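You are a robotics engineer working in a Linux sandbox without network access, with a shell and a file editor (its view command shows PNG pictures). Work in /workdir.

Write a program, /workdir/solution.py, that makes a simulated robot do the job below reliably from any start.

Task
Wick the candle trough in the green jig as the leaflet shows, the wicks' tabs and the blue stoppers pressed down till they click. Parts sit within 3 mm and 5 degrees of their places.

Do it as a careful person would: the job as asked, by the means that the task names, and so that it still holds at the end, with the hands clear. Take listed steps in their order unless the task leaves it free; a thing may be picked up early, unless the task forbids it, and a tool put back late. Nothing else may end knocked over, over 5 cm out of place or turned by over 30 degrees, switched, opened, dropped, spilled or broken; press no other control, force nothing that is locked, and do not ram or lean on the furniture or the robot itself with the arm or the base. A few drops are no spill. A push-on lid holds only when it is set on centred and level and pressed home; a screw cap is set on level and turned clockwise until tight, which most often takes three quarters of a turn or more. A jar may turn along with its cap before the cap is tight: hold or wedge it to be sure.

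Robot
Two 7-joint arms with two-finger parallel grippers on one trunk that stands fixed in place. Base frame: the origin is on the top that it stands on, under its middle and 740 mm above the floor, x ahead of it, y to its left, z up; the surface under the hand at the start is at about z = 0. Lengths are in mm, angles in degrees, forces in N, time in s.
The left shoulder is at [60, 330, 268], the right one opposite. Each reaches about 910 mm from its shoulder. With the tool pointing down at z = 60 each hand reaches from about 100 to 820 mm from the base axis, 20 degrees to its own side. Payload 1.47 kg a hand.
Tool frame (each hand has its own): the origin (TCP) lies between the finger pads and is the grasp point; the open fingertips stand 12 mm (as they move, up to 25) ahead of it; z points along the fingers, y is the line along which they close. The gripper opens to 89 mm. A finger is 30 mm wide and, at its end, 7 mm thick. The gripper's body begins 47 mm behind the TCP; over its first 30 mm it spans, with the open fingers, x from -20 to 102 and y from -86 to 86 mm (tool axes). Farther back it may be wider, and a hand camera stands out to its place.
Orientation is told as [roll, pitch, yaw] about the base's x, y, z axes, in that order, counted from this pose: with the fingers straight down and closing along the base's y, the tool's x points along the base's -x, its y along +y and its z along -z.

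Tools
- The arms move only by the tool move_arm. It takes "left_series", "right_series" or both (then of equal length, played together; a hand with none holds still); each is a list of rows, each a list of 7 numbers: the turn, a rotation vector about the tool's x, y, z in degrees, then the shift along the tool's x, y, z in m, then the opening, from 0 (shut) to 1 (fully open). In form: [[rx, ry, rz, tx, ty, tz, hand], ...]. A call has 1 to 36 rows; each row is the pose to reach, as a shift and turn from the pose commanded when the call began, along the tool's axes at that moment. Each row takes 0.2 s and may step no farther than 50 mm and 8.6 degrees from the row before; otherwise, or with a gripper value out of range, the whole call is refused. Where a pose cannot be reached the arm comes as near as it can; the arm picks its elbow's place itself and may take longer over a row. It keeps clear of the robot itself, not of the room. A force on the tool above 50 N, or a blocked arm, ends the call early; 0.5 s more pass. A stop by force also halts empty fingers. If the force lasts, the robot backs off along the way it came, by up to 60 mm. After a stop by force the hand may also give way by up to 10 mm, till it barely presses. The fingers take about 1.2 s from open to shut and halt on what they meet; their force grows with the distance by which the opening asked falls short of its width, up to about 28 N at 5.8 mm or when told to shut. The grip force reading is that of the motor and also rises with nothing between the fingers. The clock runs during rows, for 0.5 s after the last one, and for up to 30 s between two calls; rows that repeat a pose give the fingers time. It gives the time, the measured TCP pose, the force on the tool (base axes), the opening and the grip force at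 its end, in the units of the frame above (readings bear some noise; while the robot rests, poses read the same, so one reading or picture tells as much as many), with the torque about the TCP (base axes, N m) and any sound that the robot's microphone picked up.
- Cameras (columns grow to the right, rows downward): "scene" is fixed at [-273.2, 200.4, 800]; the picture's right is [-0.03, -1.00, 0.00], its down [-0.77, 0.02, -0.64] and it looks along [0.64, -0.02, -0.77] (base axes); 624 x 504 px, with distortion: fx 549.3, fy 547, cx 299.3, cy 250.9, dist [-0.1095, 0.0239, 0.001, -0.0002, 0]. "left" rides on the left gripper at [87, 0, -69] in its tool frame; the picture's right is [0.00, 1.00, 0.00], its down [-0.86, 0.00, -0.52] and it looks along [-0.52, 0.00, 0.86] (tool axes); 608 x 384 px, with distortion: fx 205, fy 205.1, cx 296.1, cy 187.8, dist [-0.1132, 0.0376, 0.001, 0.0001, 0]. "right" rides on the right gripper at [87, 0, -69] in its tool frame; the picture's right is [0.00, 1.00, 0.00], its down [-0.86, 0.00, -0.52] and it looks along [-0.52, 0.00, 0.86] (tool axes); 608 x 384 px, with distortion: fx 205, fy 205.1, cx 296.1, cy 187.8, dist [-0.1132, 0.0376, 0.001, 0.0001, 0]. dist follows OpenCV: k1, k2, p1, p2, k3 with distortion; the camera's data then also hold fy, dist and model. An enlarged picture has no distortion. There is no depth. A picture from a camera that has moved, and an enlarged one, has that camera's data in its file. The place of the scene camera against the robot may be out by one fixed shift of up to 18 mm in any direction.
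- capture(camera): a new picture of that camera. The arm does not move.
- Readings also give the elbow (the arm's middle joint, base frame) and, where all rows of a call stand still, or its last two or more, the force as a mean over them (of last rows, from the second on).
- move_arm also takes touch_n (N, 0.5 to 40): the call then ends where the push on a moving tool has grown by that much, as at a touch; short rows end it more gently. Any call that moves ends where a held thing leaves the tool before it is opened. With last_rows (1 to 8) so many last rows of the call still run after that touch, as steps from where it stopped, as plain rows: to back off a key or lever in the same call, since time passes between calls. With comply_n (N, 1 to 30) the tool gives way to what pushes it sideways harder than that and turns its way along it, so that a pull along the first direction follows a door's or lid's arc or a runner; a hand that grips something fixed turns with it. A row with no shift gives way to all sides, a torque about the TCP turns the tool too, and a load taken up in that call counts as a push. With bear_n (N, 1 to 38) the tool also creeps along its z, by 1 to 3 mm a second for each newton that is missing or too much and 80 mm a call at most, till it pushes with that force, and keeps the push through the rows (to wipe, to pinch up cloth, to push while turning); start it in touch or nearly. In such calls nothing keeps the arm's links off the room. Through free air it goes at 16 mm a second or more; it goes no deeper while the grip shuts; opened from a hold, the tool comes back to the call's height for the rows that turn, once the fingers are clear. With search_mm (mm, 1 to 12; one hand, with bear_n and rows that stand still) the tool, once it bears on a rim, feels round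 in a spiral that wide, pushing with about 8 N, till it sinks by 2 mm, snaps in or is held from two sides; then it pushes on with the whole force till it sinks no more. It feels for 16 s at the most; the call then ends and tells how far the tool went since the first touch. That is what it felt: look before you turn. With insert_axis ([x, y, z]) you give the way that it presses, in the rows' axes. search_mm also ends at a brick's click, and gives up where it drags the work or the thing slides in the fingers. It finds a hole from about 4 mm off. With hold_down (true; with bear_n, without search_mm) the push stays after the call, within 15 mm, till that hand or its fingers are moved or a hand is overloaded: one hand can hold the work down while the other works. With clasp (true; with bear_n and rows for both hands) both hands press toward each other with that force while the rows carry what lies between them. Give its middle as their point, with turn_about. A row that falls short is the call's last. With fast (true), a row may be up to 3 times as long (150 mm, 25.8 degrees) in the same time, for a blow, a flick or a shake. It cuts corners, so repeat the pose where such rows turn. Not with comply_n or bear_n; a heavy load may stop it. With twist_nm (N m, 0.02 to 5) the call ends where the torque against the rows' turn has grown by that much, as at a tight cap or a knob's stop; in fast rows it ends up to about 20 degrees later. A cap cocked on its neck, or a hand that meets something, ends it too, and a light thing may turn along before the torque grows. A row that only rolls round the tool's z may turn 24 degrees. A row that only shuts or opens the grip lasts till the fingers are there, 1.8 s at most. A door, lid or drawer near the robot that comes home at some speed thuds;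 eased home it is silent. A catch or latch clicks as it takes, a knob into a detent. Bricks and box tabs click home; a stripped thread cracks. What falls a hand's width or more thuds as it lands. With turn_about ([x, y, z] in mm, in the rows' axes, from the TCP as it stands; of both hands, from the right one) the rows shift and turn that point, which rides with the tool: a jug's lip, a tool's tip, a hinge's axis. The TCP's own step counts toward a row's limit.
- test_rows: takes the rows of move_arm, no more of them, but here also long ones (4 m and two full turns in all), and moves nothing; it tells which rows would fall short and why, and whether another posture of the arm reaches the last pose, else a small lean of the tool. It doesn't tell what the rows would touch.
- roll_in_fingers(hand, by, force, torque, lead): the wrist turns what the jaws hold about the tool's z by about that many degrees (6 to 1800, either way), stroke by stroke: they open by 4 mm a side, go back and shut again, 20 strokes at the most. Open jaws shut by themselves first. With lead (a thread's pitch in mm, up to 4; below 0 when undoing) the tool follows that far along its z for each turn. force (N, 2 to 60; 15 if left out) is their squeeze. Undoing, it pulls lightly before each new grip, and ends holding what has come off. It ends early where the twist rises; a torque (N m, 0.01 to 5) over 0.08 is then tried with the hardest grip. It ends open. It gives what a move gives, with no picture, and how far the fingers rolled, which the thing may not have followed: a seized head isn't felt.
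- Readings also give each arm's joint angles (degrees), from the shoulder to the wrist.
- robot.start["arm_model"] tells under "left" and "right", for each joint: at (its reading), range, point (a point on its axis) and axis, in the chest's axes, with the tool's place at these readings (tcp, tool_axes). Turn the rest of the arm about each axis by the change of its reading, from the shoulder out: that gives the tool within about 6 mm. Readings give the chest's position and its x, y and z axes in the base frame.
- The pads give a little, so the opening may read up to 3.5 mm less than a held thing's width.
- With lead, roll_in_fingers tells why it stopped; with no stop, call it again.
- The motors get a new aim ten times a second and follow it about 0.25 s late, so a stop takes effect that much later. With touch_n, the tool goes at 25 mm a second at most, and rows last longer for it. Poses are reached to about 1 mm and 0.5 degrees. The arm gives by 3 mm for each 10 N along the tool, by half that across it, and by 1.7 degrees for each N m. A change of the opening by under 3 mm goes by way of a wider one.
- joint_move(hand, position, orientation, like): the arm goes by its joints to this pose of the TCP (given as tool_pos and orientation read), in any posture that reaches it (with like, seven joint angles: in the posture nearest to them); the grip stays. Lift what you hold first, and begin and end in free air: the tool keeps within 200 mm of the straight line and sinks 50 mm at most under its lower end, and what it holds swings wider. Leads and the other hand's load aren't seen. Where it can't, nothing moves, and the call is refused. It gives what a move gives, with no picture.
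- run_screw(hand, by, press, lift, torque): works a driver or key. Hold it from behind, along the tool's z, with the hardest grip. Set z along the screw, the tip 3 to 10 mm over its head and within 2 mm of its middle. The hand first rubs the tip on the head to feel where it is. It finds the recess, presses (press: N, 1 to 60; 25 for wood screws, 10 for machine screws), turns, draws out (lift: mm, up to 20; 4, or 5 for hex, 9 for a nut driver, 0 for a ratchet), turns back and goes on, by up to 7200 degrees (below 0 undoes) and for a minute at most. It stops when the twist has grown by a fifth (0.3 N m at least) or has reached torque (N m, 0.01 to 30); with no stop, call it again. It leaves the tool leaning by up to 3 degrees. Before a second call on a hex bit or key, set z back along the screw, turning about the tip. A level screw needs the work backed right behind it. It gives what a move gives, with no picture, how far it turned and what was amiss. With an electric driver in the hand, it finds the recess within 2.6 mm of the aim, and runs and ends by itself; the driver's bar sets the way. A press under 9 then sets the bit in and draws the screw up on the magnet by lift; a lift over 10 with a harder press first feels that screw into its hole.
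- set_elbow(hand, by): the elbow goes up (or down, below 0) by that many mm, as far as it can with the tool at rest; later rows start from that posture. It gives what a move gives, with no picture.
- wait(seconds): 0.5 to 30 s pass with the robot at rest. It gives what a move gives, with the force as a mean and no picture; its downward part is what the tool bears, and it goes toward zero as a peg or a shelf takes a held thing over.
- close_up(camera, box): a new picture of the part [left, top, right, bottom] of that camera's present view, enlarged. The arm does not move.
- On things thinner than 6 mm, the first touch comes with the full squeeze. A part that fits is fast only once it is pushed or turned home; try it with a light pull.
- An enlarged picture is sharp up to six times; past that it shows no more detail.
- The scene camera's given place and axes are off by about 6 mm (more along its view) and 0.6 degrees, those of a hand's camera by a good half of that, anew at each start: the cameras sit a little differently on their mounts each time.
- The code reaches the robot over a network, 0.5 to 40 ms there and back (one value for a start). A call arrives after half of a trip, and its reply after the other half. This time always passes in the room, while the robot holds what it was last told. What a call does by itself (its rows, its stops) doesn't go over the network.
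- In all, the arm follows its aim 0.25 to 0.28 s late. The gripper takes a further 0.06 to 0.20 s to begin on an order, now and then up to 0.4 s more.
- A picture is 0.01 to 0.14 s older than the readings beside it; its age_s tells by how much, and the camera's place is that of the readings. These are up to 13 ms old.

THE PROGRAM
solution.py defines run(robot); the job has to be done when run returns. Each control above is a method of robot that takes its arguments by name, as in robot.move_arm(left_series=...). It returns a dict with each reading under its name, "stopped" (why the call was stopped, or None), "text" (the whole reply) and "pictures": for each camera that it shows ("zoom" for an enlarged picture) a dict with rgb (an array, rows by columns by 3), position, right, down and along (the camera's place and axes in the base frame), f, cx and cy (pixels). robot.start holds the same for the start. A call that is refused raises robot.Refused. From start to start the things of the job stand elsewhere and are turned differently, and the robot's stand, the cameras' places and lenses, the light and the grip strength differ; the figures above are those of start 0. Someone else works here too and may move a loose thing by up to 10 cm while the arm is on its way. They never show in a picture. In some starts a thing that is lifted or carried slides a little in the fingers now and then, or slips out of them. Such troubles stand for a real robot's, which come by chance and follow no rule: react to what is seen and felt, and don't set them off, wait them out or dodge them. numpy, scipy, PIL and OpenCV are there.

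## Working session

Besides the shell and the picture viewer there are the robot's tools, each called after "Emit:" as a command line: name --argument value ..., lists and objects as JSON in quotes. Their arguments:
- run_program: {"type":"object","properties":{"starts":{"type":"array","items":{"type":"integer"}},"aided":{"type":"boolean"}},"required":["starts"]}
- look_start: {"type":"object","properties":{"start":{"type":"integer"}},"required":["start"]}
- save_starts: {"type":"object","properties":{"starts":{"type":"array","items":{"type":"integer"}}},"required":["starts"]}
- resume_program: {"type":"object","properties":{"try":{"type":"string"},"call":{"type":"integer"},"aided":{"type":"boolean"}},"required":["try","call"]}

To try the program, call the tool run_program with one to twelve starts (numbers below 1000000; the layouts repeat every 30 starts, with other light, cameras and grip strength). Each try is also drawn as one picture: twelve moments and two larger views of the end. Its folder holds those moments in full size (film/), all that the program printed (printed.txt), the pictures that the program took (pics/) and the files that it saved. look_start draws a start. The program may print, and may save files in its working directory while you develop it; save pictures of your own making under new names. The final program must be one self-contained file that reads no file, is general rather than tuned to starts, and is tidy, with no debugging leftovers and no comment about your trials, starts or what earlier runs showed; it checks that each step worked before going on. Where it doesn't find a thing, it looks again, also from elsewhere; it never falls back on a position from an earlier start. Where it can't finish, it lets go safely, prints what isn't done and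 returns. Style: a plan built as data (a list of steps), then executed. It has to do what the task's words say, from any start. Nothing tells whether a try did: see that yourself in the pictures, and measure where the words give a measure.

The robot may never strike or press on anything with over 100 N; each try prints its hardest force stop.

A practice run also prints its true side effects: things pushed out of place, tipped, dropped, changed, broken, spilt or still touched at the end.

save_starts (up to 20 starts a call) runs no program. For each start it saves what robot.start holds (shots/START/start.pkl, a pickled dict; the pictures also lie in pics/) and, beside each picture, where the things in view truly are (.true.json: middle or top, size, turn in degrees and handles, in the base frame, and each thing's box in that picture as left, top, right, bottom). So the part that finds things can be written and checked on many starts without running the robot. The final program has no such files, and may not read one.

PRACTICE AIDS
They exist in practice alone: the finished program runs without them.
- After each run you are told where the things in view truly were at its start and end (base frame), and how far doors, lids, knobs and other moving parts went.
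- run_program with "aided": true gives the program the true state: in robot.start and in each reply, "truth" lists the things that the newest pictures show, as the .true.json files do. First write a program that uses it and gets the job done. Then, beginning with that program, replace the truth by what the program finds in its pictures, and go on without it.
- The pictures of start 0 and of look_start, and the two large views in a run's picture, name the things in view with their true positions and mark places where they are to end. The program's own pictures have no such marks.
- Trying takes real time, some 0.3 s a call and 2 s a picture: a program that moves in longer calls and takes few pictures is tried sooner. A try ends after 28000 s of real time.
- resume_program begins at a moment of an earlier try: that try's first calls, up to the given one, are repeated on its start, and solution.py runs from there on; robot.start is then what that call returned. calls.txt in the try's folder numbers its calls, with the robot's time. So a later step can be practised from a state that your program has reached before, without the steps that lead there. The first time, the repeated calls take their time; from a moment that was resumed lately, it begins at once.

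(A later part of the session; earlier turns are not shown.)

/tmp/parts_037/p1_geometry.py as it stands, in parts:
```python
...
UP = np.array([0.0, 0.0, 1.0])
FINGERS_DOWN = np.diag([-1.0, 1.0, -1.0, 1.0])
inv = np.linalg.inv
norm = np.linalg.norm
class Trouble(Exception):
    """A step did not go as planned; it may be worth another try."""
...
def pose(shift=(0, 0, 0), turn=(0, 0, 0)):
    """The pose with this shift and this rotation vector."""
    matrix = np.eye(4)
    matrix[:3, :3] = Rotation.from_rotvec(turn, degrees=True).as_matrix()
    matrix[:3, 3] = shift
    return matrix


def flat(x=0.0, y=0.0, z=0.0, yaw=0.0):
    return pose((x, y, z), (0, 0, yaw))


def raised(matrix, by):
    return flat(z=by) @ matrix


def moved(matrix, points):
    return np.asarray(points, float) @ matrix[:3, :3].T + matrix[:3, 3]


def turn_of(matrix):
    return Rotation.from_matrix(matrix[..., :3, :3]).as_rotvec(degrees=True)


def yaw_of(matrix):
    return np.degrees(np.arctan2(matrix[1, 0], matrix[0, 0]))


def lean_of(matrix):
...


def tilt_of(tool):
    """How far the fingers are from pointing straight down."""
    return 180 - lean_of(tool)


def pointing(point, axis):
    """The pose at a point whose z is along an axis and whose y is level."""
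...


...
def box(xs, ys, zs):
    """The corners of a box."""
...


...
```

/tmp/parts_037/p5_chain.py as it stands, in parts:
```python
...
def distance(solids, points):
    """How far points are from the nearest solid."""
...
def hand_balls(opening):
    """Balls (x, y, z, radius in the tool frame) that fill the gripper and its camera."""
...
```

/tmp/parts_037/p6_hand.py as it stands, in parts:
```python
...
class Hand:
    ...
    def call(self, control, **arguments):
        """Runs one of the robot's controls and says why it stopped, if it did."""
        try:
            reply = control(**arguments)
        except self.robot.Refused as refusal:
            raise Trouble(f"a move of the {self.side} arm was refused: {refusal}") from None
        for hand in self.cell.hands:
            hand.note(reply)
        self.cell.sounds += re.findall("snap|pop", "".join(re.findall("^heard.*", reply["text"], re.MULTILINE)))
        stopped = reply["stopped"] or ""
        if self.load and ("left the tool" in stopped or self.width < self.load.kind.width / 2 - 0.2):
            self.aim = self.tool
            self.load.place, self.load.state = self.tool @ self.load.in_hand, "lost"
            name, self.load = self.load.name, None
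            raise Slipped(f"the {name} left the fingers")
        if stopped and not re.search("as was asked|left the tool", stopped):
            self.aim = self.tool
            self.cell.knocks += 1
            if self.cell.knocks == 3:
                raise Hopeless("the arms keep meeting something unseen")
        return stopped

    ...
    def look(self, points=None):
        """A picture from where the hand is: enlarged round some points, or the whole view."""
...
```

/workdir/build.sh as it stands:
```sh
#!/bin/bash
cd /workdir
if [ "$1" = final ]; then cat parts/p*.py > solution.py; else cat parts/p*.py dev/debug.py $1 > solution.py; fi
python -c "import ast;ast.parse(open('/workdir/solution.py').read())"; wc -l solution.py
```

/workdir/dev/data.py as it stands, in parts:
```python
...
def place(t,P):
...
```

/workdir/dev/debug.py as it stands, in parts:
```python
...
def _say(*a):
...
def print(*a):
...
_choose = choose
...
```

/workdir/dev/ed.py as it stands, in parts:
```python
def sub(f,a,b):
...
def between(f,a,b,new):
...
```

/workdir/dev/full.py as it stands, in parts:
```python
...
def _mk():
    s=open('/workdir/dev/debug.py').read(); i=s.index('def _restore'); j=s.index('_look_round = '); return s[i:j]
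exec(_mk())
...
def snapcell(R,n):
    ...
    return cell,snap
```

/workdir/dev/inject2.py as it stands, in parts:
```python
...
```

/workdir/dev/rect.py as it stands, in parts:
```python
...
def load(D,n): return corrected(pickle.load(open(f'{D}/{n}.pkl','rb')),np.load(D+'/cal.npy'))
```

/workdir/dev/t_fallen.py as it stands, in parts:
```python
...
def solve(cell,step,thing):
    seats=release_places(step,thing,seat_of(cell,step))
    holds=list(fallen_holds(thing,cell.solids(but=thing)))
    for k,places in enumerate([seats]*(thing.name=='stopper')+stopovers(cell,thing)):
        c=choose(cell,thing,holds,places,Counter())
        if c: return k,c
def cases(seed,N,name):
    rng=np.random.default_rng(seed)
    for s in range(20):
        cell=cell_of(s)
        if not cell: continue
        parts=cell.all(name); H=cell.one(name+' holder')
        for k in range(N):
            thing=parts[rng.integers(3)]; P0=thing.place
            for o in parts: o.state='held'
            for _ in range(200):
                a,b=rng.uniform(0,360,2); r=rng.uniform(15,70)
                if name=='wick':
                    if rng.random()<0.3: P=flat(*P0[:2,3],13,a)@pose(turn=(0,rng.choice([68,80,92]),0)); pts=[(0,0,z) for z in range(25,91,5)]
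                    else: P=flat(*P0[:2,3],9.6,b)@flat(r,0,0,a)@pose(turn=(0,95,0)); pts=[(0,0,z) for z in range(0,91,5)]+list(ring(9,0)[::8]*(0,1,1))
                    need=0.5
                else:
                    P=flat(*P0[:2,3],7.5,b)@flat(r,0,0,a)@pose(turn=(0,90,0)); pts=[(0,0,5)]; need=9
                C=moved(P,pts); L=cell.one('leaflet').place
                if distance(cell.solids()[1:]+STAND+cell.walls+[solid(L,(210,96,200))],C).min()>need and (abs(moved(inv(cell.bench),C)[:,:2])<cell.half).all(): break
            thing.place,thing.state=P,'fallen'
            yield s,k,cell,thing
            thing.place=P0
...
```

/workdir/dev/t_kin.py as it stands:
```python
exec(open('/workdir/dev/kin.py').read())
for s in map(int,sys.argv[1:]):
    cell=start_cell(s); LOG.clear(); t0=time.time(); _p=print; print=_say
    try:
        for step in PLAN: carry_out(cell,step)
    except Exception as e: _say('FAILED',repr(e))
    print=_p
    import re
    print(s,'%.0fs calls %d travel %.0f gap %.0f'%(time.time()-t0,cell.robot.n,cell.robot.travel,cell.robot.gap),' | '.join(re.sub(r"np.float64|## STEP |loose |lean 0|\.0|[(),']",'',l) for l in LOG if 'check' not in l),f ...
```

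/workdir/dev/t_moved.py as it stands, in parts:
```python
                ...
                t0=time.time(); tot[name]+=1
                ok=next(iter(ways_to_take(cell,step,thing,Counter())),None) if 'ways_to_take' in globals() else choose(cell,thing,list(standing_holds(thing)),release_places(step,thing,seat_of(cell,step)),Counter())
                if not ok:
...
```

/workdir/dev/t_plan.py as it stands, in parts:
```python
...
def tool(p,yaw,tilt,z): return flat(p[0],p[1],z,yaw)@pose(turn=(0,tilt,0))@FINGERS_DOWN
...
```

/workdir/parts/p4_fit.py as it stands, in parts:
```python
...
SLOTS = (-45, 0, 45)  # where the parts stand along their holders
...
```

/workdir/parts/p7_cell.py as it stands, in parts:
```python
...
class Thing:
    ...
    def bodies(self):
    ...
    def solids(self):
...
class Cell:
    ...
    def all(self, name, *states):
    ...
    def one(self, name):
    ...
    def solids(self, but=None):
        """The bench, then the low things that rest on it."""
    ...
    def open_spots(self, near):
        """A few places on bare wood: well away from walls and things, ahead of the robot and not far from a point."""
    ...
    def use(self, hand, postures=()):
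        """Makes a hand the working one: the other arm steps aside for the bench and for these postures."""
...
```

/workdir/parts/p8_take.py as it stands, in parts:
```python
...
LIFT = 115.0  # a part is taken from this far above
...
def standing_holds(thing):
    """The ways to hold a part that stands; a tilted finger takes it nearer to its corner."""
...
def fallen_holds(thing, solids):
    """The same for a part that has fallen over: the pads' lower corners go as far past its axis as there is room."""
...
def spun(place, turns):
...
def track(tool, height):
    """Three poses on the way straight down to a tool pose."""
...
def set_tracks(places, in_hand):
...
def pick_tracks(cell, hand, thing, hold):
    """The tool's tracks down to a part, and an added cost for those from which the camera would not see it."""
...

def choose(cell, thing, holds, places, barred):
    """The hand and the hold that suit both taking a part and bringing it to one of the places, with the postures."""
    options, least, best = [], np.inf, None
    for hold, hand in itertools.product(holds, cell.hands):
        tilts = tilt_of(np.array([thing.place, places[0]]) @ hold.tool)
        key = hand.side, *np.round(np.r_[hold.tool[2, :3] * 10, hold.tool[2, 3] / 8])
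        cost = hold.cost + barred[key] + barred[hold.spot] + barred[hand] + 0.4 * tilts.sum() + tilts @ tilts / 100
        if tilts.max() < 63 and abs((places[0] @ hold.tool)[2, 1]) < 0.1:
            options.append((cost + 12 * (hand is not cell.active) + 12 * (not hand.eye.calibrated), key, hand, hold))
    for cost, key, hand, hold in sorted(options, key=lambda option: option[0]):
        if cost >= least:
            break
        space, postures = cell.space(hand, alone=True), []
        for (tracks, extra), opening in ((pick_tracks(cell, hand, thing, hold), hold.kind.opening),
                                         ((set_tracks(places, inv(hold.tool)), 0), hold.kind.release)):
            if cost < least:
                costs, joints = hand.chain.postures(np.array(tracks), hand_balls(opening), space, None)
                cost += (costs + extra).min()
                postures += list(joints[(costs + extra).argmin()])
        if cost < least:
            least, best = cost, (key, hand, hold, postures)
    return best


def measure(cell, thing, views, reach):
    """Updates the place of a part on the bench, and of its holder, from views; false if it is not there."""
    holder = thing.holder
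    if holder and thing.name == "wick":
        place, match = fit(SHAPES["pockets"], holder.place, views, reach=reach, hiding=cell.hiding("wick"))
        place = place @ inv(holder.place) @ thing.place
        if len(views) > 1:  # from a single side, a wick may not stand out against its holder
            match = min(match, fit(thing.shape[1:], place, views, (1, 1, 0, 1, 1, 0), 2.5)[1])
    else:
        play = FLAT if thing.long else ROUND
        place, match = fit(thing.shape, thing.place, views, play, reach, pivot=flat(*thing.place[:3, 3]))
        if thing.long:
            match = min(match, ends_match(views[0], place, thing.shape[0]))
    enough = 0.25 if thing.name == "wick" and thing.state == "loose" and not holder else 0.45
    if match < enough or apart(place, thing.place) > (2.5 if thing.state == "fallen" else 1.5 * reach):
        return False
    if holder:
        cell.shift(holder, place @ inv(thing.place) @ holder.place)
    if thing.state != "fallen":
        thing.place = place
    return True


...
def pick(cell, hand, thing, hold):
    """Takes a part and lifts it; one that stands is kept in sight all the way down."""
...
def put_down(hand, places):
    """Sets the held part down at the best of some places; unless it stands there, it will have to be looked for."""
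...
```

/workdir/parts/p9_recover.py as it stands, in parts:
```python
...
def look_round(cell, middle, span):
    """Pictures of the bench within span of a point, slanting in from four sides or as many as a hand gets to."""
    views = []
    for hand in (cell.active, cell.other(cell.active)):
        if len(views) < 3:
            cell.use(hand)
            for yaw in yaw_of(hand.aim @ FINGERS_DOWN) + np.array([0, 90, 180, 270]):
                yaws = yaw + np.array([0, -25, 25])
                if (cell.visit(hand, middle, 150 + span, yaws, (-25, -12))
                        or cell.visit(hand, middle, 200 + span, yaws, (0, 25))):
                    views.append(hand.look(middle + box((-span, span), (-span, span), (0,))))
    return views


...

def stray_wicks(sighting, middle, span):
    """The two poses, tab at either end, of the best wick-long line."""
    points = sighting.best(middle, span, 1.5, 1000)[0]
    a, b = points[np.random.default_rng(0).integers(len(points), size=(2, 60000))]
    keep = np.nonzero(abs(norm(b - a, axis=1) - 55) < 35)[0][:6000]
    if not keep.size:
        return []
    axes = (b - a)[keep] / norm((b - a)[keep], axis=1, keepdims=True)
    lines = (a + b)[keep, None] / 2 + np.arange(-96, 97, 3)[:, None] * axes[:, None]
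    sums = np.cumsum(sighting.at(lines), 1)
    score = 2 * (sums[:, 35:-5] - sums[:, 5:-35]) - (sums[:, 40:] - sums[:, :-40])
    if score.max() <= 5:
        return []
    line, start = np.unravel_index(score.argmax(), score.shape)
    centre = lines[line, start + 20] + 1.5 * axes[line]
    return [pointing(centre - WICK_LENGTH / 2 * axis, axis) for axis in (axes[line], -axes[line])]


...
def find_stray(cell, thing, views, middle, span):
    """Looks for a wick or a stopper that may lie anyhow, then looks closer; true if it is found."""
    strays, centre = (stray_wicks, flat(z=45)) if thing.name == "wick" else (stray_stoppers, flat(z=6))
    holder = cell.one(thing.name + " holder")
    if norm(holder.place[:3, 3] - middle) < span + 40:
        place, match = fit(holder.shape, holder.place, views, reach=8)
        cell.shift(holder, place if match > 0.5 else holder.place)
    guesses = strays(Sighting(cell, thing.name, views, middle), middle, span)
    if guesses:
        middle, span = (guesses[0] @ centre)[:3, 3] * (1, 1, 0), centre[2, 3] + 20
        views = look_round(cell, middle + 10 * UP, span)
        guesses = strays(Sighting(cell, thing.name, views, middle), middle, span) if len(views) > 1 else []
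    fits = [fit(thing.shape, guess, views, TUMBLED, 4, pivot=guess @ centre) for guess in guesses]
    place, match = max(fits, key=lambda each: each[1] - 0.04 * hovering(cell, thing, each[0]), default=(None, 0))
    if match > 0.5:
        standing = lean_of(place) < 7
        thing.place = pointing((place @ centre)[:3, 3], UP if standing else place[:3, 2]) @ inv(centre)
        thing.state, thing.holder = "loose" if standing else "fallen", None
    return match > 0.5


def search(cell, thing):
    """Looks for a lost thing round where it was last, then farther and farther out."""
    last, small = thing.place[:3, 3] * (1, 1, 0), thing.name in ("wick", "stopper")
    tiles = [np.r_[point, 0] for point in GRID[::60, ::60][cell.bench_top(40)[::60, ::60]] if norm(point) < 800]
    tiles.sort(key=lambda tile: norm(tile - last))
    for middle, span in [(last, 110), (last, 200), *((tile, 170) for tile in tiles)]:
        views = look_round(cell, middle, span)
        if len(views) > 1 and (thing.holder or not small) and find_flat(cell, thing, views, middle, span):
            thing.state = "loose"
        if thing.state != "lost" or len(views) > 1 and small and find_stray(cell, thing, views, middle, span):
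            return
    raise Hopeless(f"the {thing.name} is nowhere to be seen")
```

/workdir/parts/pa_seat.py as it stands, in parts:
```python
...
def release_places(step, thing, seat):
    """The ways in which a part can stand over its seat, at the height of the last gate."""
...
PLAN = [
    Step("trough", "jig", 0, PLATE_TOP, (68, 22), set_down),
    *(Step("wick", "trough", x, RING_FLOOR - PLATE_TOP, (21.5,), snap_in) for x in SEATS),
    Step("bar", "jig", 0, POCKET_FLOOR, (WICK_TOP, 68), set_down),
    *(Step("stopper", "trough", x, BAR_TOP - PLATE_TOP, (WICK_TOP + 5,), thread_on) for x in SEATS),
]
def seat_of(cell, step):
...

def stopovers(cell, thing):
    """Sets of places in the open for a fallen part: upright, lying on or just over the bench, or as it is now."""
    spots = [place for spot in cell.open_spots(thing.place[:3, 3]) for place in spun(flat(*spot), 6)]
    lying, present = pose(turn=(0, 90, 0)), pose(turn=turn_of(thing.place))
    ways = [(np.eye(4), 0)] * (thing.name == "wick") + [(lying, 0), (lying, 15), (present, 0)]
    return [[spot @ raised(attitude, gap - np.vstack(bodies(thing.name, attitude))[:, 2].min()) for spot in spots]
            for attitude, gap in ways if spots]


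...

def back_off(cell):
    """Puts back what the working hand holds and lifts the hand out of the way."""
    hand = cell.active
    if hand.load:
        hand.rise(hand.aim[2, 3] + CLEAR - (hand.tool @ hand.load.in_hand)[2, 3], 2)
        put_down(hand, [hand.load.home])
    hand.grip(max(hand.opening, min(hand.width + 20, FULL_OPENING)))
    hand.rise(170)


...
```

```bash
cd /workdir && cat > /tmp/e.py <<'E'
exec(open('/workdir/dev/ed.py').read())
P='parts/p9_recover.py'
sub(P,'''                    views.append(hand.look(middle + box((-span, span), (-span, span), (0,))))
''','''                    views.append(hand.look(middle + np.vstack([box((-span, span), (-span, span), (0,)), 90 * UP])))
''')
sub(P,'''def stray_wicks(sighting, middle, span):
    """The two poses, tab at either end, of the best wick-long line."""
''','''def stood(cell, point):
    """The place of an upright wick whose stem passes through a point: in a pocket, or on whatever is below."""
    pockets = moved(cell.one("wick holder").place, [(x, 0, 6) for x in SLOTS])
    below = point * (1, 1, 0) + np.arange(max(point[2], 1))[:, None] * UP
    floor = below[distance(cell.solids(), below) <= 0, 2].max()
    return flat(*point[:2], 6 if norm((pockets - point)[:, :2], axis=1).min() < 4 else floor)


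def stray_wicks(sighting, middle, span):
    """The poses of a wick along the best wick-long line; unless that is upright, the tab may be at either end."""
''')
sub(P,'''    return [pointing(centre - WICK''','''    if abs(axes[line, 2]) > 0.98:
        return [stood(sighting.cell, centre)]
    return [pointing(centre - WICK''')
between(P,'''    if match > 0.5:
        standing''','def search','''    if match < (0.66 if thing.name == "wick" else 0.5):
        return False
    standing, middle = lean_of(place) < 7, (place @ centre)[:3, 3]
    thing.place = pointing(middle, UP if standing else place[:3, 2]) @ inv(centre)
    if standing and thing.name == "wick":
        thing.place = stood(cell, middle)
    thing.state, thing.holder = "loose" if standing else "fallen", None
    return True


''')
P='parts/p6_hand.py'
sub(P,'''        try:
            reply = control(**arguments)
''','''        before = self.tool
        try:
            reply = control(**arguments)
''')
sub(P,'''            self.aim = self.tool
            self.load.place, self.load.state = self.tool @ self.load.in_hand, "lost"
''','''            self.aim, halfway = self.tool, flat(*(before - self.tool)[:3, 3] / 2) @ self.tool
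            self.load.place, self.load.state = halfway @ self.load.in_hand, "lost"
''')
P='parts/p8_take.py'
between(P,'def choose','def measure','''def choose(cell, thing, holds, aims, barred):
    """The hand and the hold that suit both taking a part and bringing it to one of the aims, with the postures.

    Each aim is a set of places; an earlier one is better.
    """
    options, least, best = [], np.inf, None
    for (rank, places), hold, hand in itertools.product(enumerate(aims), holds, cell.hands):
        tilts = tilt_of(np.array([thing.place, places[0]]) @ hold.tool)
        key = rank, hand.side, *np.round(np.r_[hold.tool[2, :3] * 10, hold.tool[2, 3] / 8])
        cost = hold.cost + barred[key] + barred[hold.spot] + barred[hand] + 0.4 * tilts.sum() + tilts @ tilts / 100
        cost += 300 * rank + 12 * (hand is not cell.active) + 12 * (not hand.eye.calibrated)
        if tilts.max() < 63 and abs((places[0] @ hold.tool)[2, 1]) < 0.1:
            options.append((cost, key, hand, hold, places))
    for cost, key, hand, hold, places in sorted(options, key=lambda option: option[0]):
        if cost >= least:
            break
        space, postures = cell.space(hand, alone=True), []
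        for (tracks, extra), opening in ((pick_tracks(cell, hand, thing, hold), hold.kind.opening),
                                         ((set_tracks(places, inv(hold.tool)), 0), hold.kind.release)):
            if cost < least:
                costs, joints = hand.chain.postures(np.array(tracks), hand_balls(opening), space, None)
                cost += (costs + extra).min()
                postures += list(joints[(costs + extra).argmin()])
        if cost < least:
            least, best = cost, (key, hand, hold, places, postures)
    return best


''')
P='parts/pa_seat.py'
between(P,'def stopovers','def back_off','''def handy(cell, thing, places):
    """The better of some places for a lying part: where a hand can slant in over its top end, so as to stand it up."""
    slant = flat(z=thing.kind.height / 2) @ pose(turn=(0, -45, 0)) @ FINGERS_DOWN
    tracks = np.array([track(raised(place @ slant, 25), LIFT) for place in places])
    costs = np.min([hand.chain.postures(tracks, hand_balls(thing.kind.opening), cell.space(hand, True), None)[0]
                    for hand in cell.hands], 0)
    return [place for place, cost in zip(places, costs) if cost < costs.min() + 40]


def stopovers(cell, thing):
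    """Sets of places in the open for a fallen part: upright, lying on or just over the bench, or as it is now."""
    def resting(attitude):
        depth = np.vstack(bodies(thing.name, attitude))[:, 2].min()
        return [spot @ raised(attitude, -depth) for spot in spots]

    spots = [place for spot in cell.open_spots(thing.place[:3, 3]) for place in spun(flat(*spot), 8)]
    lying = handy(cell, thing, resting(pose(turn=(0, 90, 0)))) if spots else []
    aims = [spots * (thing.name == "wick"), lying, [raised(place, 15) for place in lying]]
    return [places for places in aims + [resting(pose(turn=turn_of(thing.place)))] if places]


def fetch(cell, step, thing, barred):
    """Takes a part so that it can go to its seat; a fallen one may first be stood up or laid down in the open."""
    seats = release_places(step, thing, seat_of(cell, step))
    holds, aims = list(standing_holds(thing)), [seats]
    if thing.state == "fallen":
        holds = list(fallen_holds(thing, cell.solids(but=thing)))
        aims = [seats] * (thing.name == "stopper") + stopovers(cell, thing)
    choice = choose(cell, thing, holds, aims, barred)
    if not choice:
        thing.state, thing.mishaps = "lost", thing.mishaps + 3  # it may have settled otherwise by now
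        raise Trouble(f"no hand can take the {thing.name} and seat it")
    key, hand, hold, places, postures = choice
    barred.update({key: 50, hold.spot: 50})
    cell.use(hand, postures)
    pick(cell, hand, thing, hold)
    if places is not seats:
        put_down(hand, places)


''')
P='dev/debug.py'
between(P,'def choose(cell','_STEP = ','''def choose(cell, thing, holds, aims, barred):
    r = _choose(cell, thing, holds, aims, barred)
    if r: _say("## STEP", thing.name, thing.state, r[0], "lean %.0f" % lean_of(r[3][0]), 'n', len(r[3]), 'open', r[2].kind.opening)
    return r
''')
between('dev/t_fallen.py','''    for k,places in enumerate''','def cases','''    c=choose(cell,thing,holds,[seats]*(thing.name=='stopper')+stopovers(cell,thing),Counter())
    if c: return c[0][0],c
''')
sub('dev/t_moved.py','release_places(step,thing,seat_of(cell,step)),Counter())','[release_places(step,thing,seat_of(cell,step))],Counter())')
E
python /tmp/e.py; cat > /tmp/a.py <<'E'
exec(open('/workdir/dev/full.py').read())
R='runs/041_start94'
print(sorted(glob.glob(R+'/s*.pkl')))
cell,snap=snapcell(R,341)
w=cell.all('wick','fallen')[0]; step=PLAN[snap['step']]
print(cell.hands[0].chain.limits.T)
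for P in (w.place, flat(274,-25,21,165)@pose(turn=(0,102,0)), flat(380,80,9.6,180)@pose(turn=(0,95,0))):
    w.place=P; t0=time.time()
    aims=stopovers(cell,w); print([len(a) for a in aims],[ (np.round(p[:2,3]).tolist(),round(yaw_of(p@flat(yaw=90))-90)) for p in aims[1]])
    holds=list(fallen_holds(w,cell.solids(but=w))); b=Counter()
    for k in range(4):
        key,hand,hold,places,post=choose(cell,w,holds,aims,b); b[key]+=50
        print(np.array(key[2:]),key[:2],np.round(post[2]),'%.0fs'%(time.time()-t0))
E
python /tmp/a.py
```

```text
['runs/041_start94/s010.pkl', 'runs/041_start94/s081.pkl', 'runs/041_start94/s113.pkl', 'runs/041_start94/s131.pkl', 'runs/041_start94/s208.pkl', 'runs/041_start94/s341.pkl', 'runs/041_start94/s344.pkl', 'runs/041_start94/s347.pkl', 'runs/041_start94/s350.pkl', 'runs/041_start94/s353.pkl', 'runs/041_start94/s356.pkl', 'runs/041_start94/s359.pkl', 'runs/041_start94/s362.pkl', 'runs/041_start94/s365.pkl', 'runs/041_start94/s368.pkl', 'runs/041_start94/s371.pkl']
[[-175. -116. -175.   -3. -175.  -95. -175.]
 [ 175.  118.  175.  181.  175.  178.  175.]]
[32, 27, 27, 32] [([460.0, 460.0], 0), ([460.0, 460.0], 45), ([460.0, 460.0], 90), ([460.0, 460.0], -225), ([460.0, 460.0], -180), ([460.0, 460.0], -135), ([460.0, 460.0], -90), ([460.0, 460.0], -45), ([580.0, 520.0], 90), ([580.0, 520.0], -225), ([580.0, 520.0], -180), ([580.0, 520.0], -135), ([580.0, 520.0], -90), ([580.0, 520.0], -45), ([460.0, 600.0], 0), ([460.0, 600.0], 90), ([460.0, 600.0], -225), ([460.0, 600.0], -180), ([460.0, 600.0], -135), ([460.0, 600.0], -90), ([460.0, 600.0], -45), ([260.0, 500.0], 0), ([260.0, 500.0], 45), ([260.0, 500.0], 90), ([260.0, 500.0], -225), ([260.0, 500.0], -90), ([260.0, 500.0], -45)]
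[ 8. -0. -6. 11.] (0, 'left') [-64.  -9.  56. 170. 158.  32.  18.] 3s
[ 8. -0. -6. 11.] (0, 'left') [-64.  -9.  56. 170. 158.  32.  18.] 4s
[-10.   0.   1.   2.] (1, 'left') [ -6.   8.  -1. 147.   0.  25.  -8.] 6s
[-10.   0.   1.   3.] (1, 'left') [ -7.   7.  -1. 148.   0.  25.  -8.] 8s
[32, 14, 14, 32] [([420.0, 400.0], 0), ([420.0, 400.0], 45), ([420.0, 400.0], 90), ([420.0, 400.0], -225), ([420.0, 400.0], -45), ([380.0, 80.0], 45), ([380.0, 80.0], -135), ([280.0, -300.0], -225), ([260.0, 500.0], 0), ([260.0, 500.0], 45), ([260.0, 500.0], 90), ([260.0, 500.0], -225), ([260.0, 500.0], -90), ([260.0, 500.0], -45)]
[ 8.  0. -5.  5.] (0, 'left') [ 83.   8.  -5. 152. -96.  38. -29.] 3s
[ 8.  0. -5.  5.] (0, 'right') [ 87.  13.  -5. 145. -63.  51. -29.] 4s
[ 8.  0. -5.  5.] (0, 'left') [ 83.   8.  -5. 152. -96.  38. -29.] 6s
[ 8.  0. -5.  5.] (0, 'right') [ 87.  13.  -5. 145. -63.  51. -29.] 7s
[32, 21, 21, 32] [([460.0, 380.0], 0), ([460.0, 380.0], 45), ([460.0, 380.0], 90), ([460.0, 380.0], -225), ([460.0, 380.0], -45), ([440.0, 140.0], 45), ([440.0, 140.0], -135), ([480.0, 500.0], 0), ([480.0, 500.0], 45), ([480.0, 500.0], 90), ([480.0, 500.0], -225), ([480.0, 500.0], -180), ([480.0, 500.0], -135), ([480.0, 500.0], -90), ([480.0, 500.0], -45), ([260.0, 500.0], 0), ([260.0, 500.0], 45), ([260.0, 500.0], 90), ([260.0, 500.0], -225), ([260.0, 500.0], -90), ([260.0, 500.0], -45)]
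[-10.   0.   1.   2.] (1, 'left') [ 35.   9.   4. 146.  -2.  25.  41.] 6s
[10. -0.  1.  2.] (1, 'left') [  26.    9.   13.  146.   -5.   26. -137.] 9s
[-10.   0.   1.   3.] (1, 'left') [ 36.   8.   5. 146.  -2.  25.  41.] 12s
[10. -0.  1.  3.] (1, 'left') [  27.    9.   13.  146.   -5.   25. -136.] 15s
```

```bash
cd /workdir && grep -h "REFUSED" runs/0[234]*/log.txt | sed 's/^ *[0-9]* [0-9]* //' | sort | uniq -c; grep -l "REFUSED" runs/0[234]*/log.txt; cat > /tmp/a.py <<'E'
import glob,re,numpy as np
Q=[]
for f in sorted(glob.glob('runs/0[34]*/log.txt')):
    prev=None
    for l in open(f):
        m=re.search(r'joint (\w) .* q \[([^\]]*)\] dq (\d+)',l)
        if m: Q.append([*map(float,m[2].split()),float(m[3])]); prev=l
        if 'REFUSED' in l and prev: print(f,prev[:150].strip()); prev=None
Q=np.array(Q); print(len(Q)); print(np.percentile(Q,[0,.1,1,50,99,99.9,100],axis=0)); print(Q[Q[:,3]>163].astype(int))
E
python /tmp/a.py | head -50
```

```text
     26 joint_move REFUSED it found no way there; nothing moved
runs/029_start13/log.txt
runs/030_start6/log.txt
runs/031_start7/log.txt
runs/031_start9/log.txt
runs/036_start109/log.txt
runs/037_start103/log.txt
runs/037_start107/log.txt
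runs/038_start103/log.txt
runs/040_start227/log.txt
runs/041_start62/log.txt
runs/041_start94/log.txt
runs/030_start6/log.txt 752 430 joint l t634 [427.1, 299.1, 166.6] [ 26 -31 -70] F [-1.2, -0.2, 0.7] w 23.8 q [-21 -34  27 166  80  27  54] dq 1
runs/030_start6/log.txt 903 521 joint l t771 [426.6, 297.7, 166.9] [ 26 -31 -71] F [-0.7, -0.2, -0.2] w 24.0 q [-20 -34  26 166  80  27  54] dq 2
runs/031_start7/log.txt 193 121 joint r t186 [37.9, -111.3, 832.3] [ 59 -35  45] F [0.3, 1.0, 0.0] w 88.7 q [ 120  -38  -11   65    2   87 -137] dq 2
runs/031_start9/log.txt 662 477 joint l t669 [122.3, 143.2, 158.0] [   0  -11 -123] F [0.3, 0.3, 0.3] w 47.3 q [ 46 -70  15 175  26  72 101] dq 1
runs/031_start9/log.txt 663 479 joint l t670 [124.9, 155.8, 136.9] [  -4  -16 -129] F [-0.3, 0.1, -0.1] w 47.3 q [ 24 -70  28 176  42  82  74] dq 0
runs/036_start109/log.txt 718 246 joint l t446 [7.9, 371.6, 790.6] [-101   39   22] F [0.1, 0.3, 0.4] w 23.9 q [  44  -45  -24   37 -144  -96  118] dq 168
runs/037_start103/log.txt 808 386 joint l t631 [44.6, -88.1, 121.9] [-1 -8 89] F [-0.2, -0.6, -0.6] w 65.7 q [ 53   6  40 129  -6  55   6] dq 3
runs/037_start103/log.txt 1159 489 joint l t895 [-11.9, -159.0, 271.1] [-18  18 -60] F [-0.6, 0.6, -0.7] w 65.2 q [-161  -53  -83  102  -28   80 -117] dq 1
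runs/037_start103/log.txt 1238 556 joint r t990 [-24.2, -200.9, 185.3] [   4    0 -118] F [0.1, -0.1, -0.9] w 65.4 q [120 -70   5 169   3  84  58] dq 4
runs/037_start103/log.txt 1324 590 joint l t1073 [35.9, -93.3, 151.2] [ -5 -23 126] F [-0.1, -0.6, -0.3] w 66.5 q [ 54  17  38 112   0  76  38] dq 1
runs/037_start107/log.txt 274 172 joint r t262 [28.0, -71.7, 638.7] [ 39  26 -24] F [-0.9, 0.3, 0.3] w 69.4 q [  43  -22   18   63 -151  -95  109] dq 176
runs/038_start103/log.txt 350 203 joint r t302 [-101.8, -180.7, 622.3] [ -5  38 -94] F [-0.3, 0.4, 0.1] w 44.8 q [ 99 -53  18  97   2  98  28] dq 3
runs/040_start227/log.txt 344 242 joint l t338 [57.0, -192.5, 229.4] [  0   0 134] F [0.0, -0.6, 0.6] w 20.1 q [ 83  10   8 104  -2  66  45] dq 4
runs/041_start62/log.txt 798 525 joint r t783 [124.8, 177.4, 159.5] [  0  45 -88] F [0.6, 0.6, 0.0] w 26.9 q [ 91   6 -22 147 -50 -23  32] dq 6
runs/041_start94/log.txt 556 338 joint l t518 [413.4, 357.4, 161.4] [ -6 -39  -2] F [0.6, -0.3, 0.5] w 23.9 q [-21 -35  24 169  81  19 106] dq 1
10129
[[-170.     -98.    -156.      11.    -151.     -96.    -166.       0.   ]
 [-163.872  -83.    -109.744   27.128 -108.976  -71.744 -157.       0.   ]
 [-137.72   -66.72   -43.      42.     -47.      20.    -150.72     0.   ]
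 [  53.     -16.       3.     133.       1.      63.       5.       1.   ]
 [ 137.      47.      58.     172.      49.     118.     152.      17.   ]
 [ 152.872   62.      89.488  176.     121.     148.872  160.     159.872]
 [ 163.      75.     176.     177.     165.     165.     169.     279.   ]]
[[ -31  -69    0 ...   69  126    1]
 [   5  -31   -3 ...   63  -42    0]
 [  12  -49  -24 ...   62  -86    1]
 ...
 [  62  -58   -3 ...   72  -27    2]
 [  93  -70  -13 ...   71 -101    1]
 [  87  -47   -5 ...   72  -61    2]]
```

```bash
cd /workdir && grep -n "choose\|stopovers" dev/kin.py dev/t_kin.py | head; awk 'length>120' parts/*.py; python dev/mix.py 98=small3 94=small5 64=small1 95=small2 65=small3 96=small4 66=small6 97=small7 67=small8 101=small1 71=small2 102=small3 2>&1 | tail -1; timeout 500 python dev/t_kin.py 1 2>&1 | tail -5
```

```text
dev/kin.py:48:_choose = choose
dev/kin.py:49:def choose(cell, thing, holds, places, barred):
dev/kin.py:50:    r = _choose(cell, thing, holds, places, barred)
[66885, 68200, 68216, 69604, 70917, 71062, 73302, 73730, 77690, 77885, 78316, 78399]
1 0s calls 0 travel 0 gap 1000 FAILED TypeErrorlist indices must be integers or slices not tuple
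```

```bash
cd /workdir && sed -n 45,60p dev/kin.py; sed -i 's/^def choose(cell, thing, holds, places, barred):/def choose(cell, thing, holds, aims, barred):/; s/r = _choose(cell, thing, holds, places, barred)/r = _choose(cell, thing, holds, aims, barred); places = r[3] if r else aims[0]/' dev/kin.py; timeout 500 python dev/t_kin.py 1 2>&1 | tail -5
```

```text
    cell.robot=Kin(cell)
    for h in cell.hands: h.robot=cell.robot
    return cell
_choose = choose
def choose(cell, thing, holds, places, barred):
    r = _choose(cell, thing, holds, places, barred)
    if r: _say("## STEP", thing.name, thing.state, r[0], "lean %.0f" % lean_of(places[0]))
    return r
1 3s calls 16 travel 304 gap 162 trough 0 right 0 0 -10 4  | park l [  17   -3    6   38    0   72 -124] | FAILED AttributeError"int object has no attribute sight"
```

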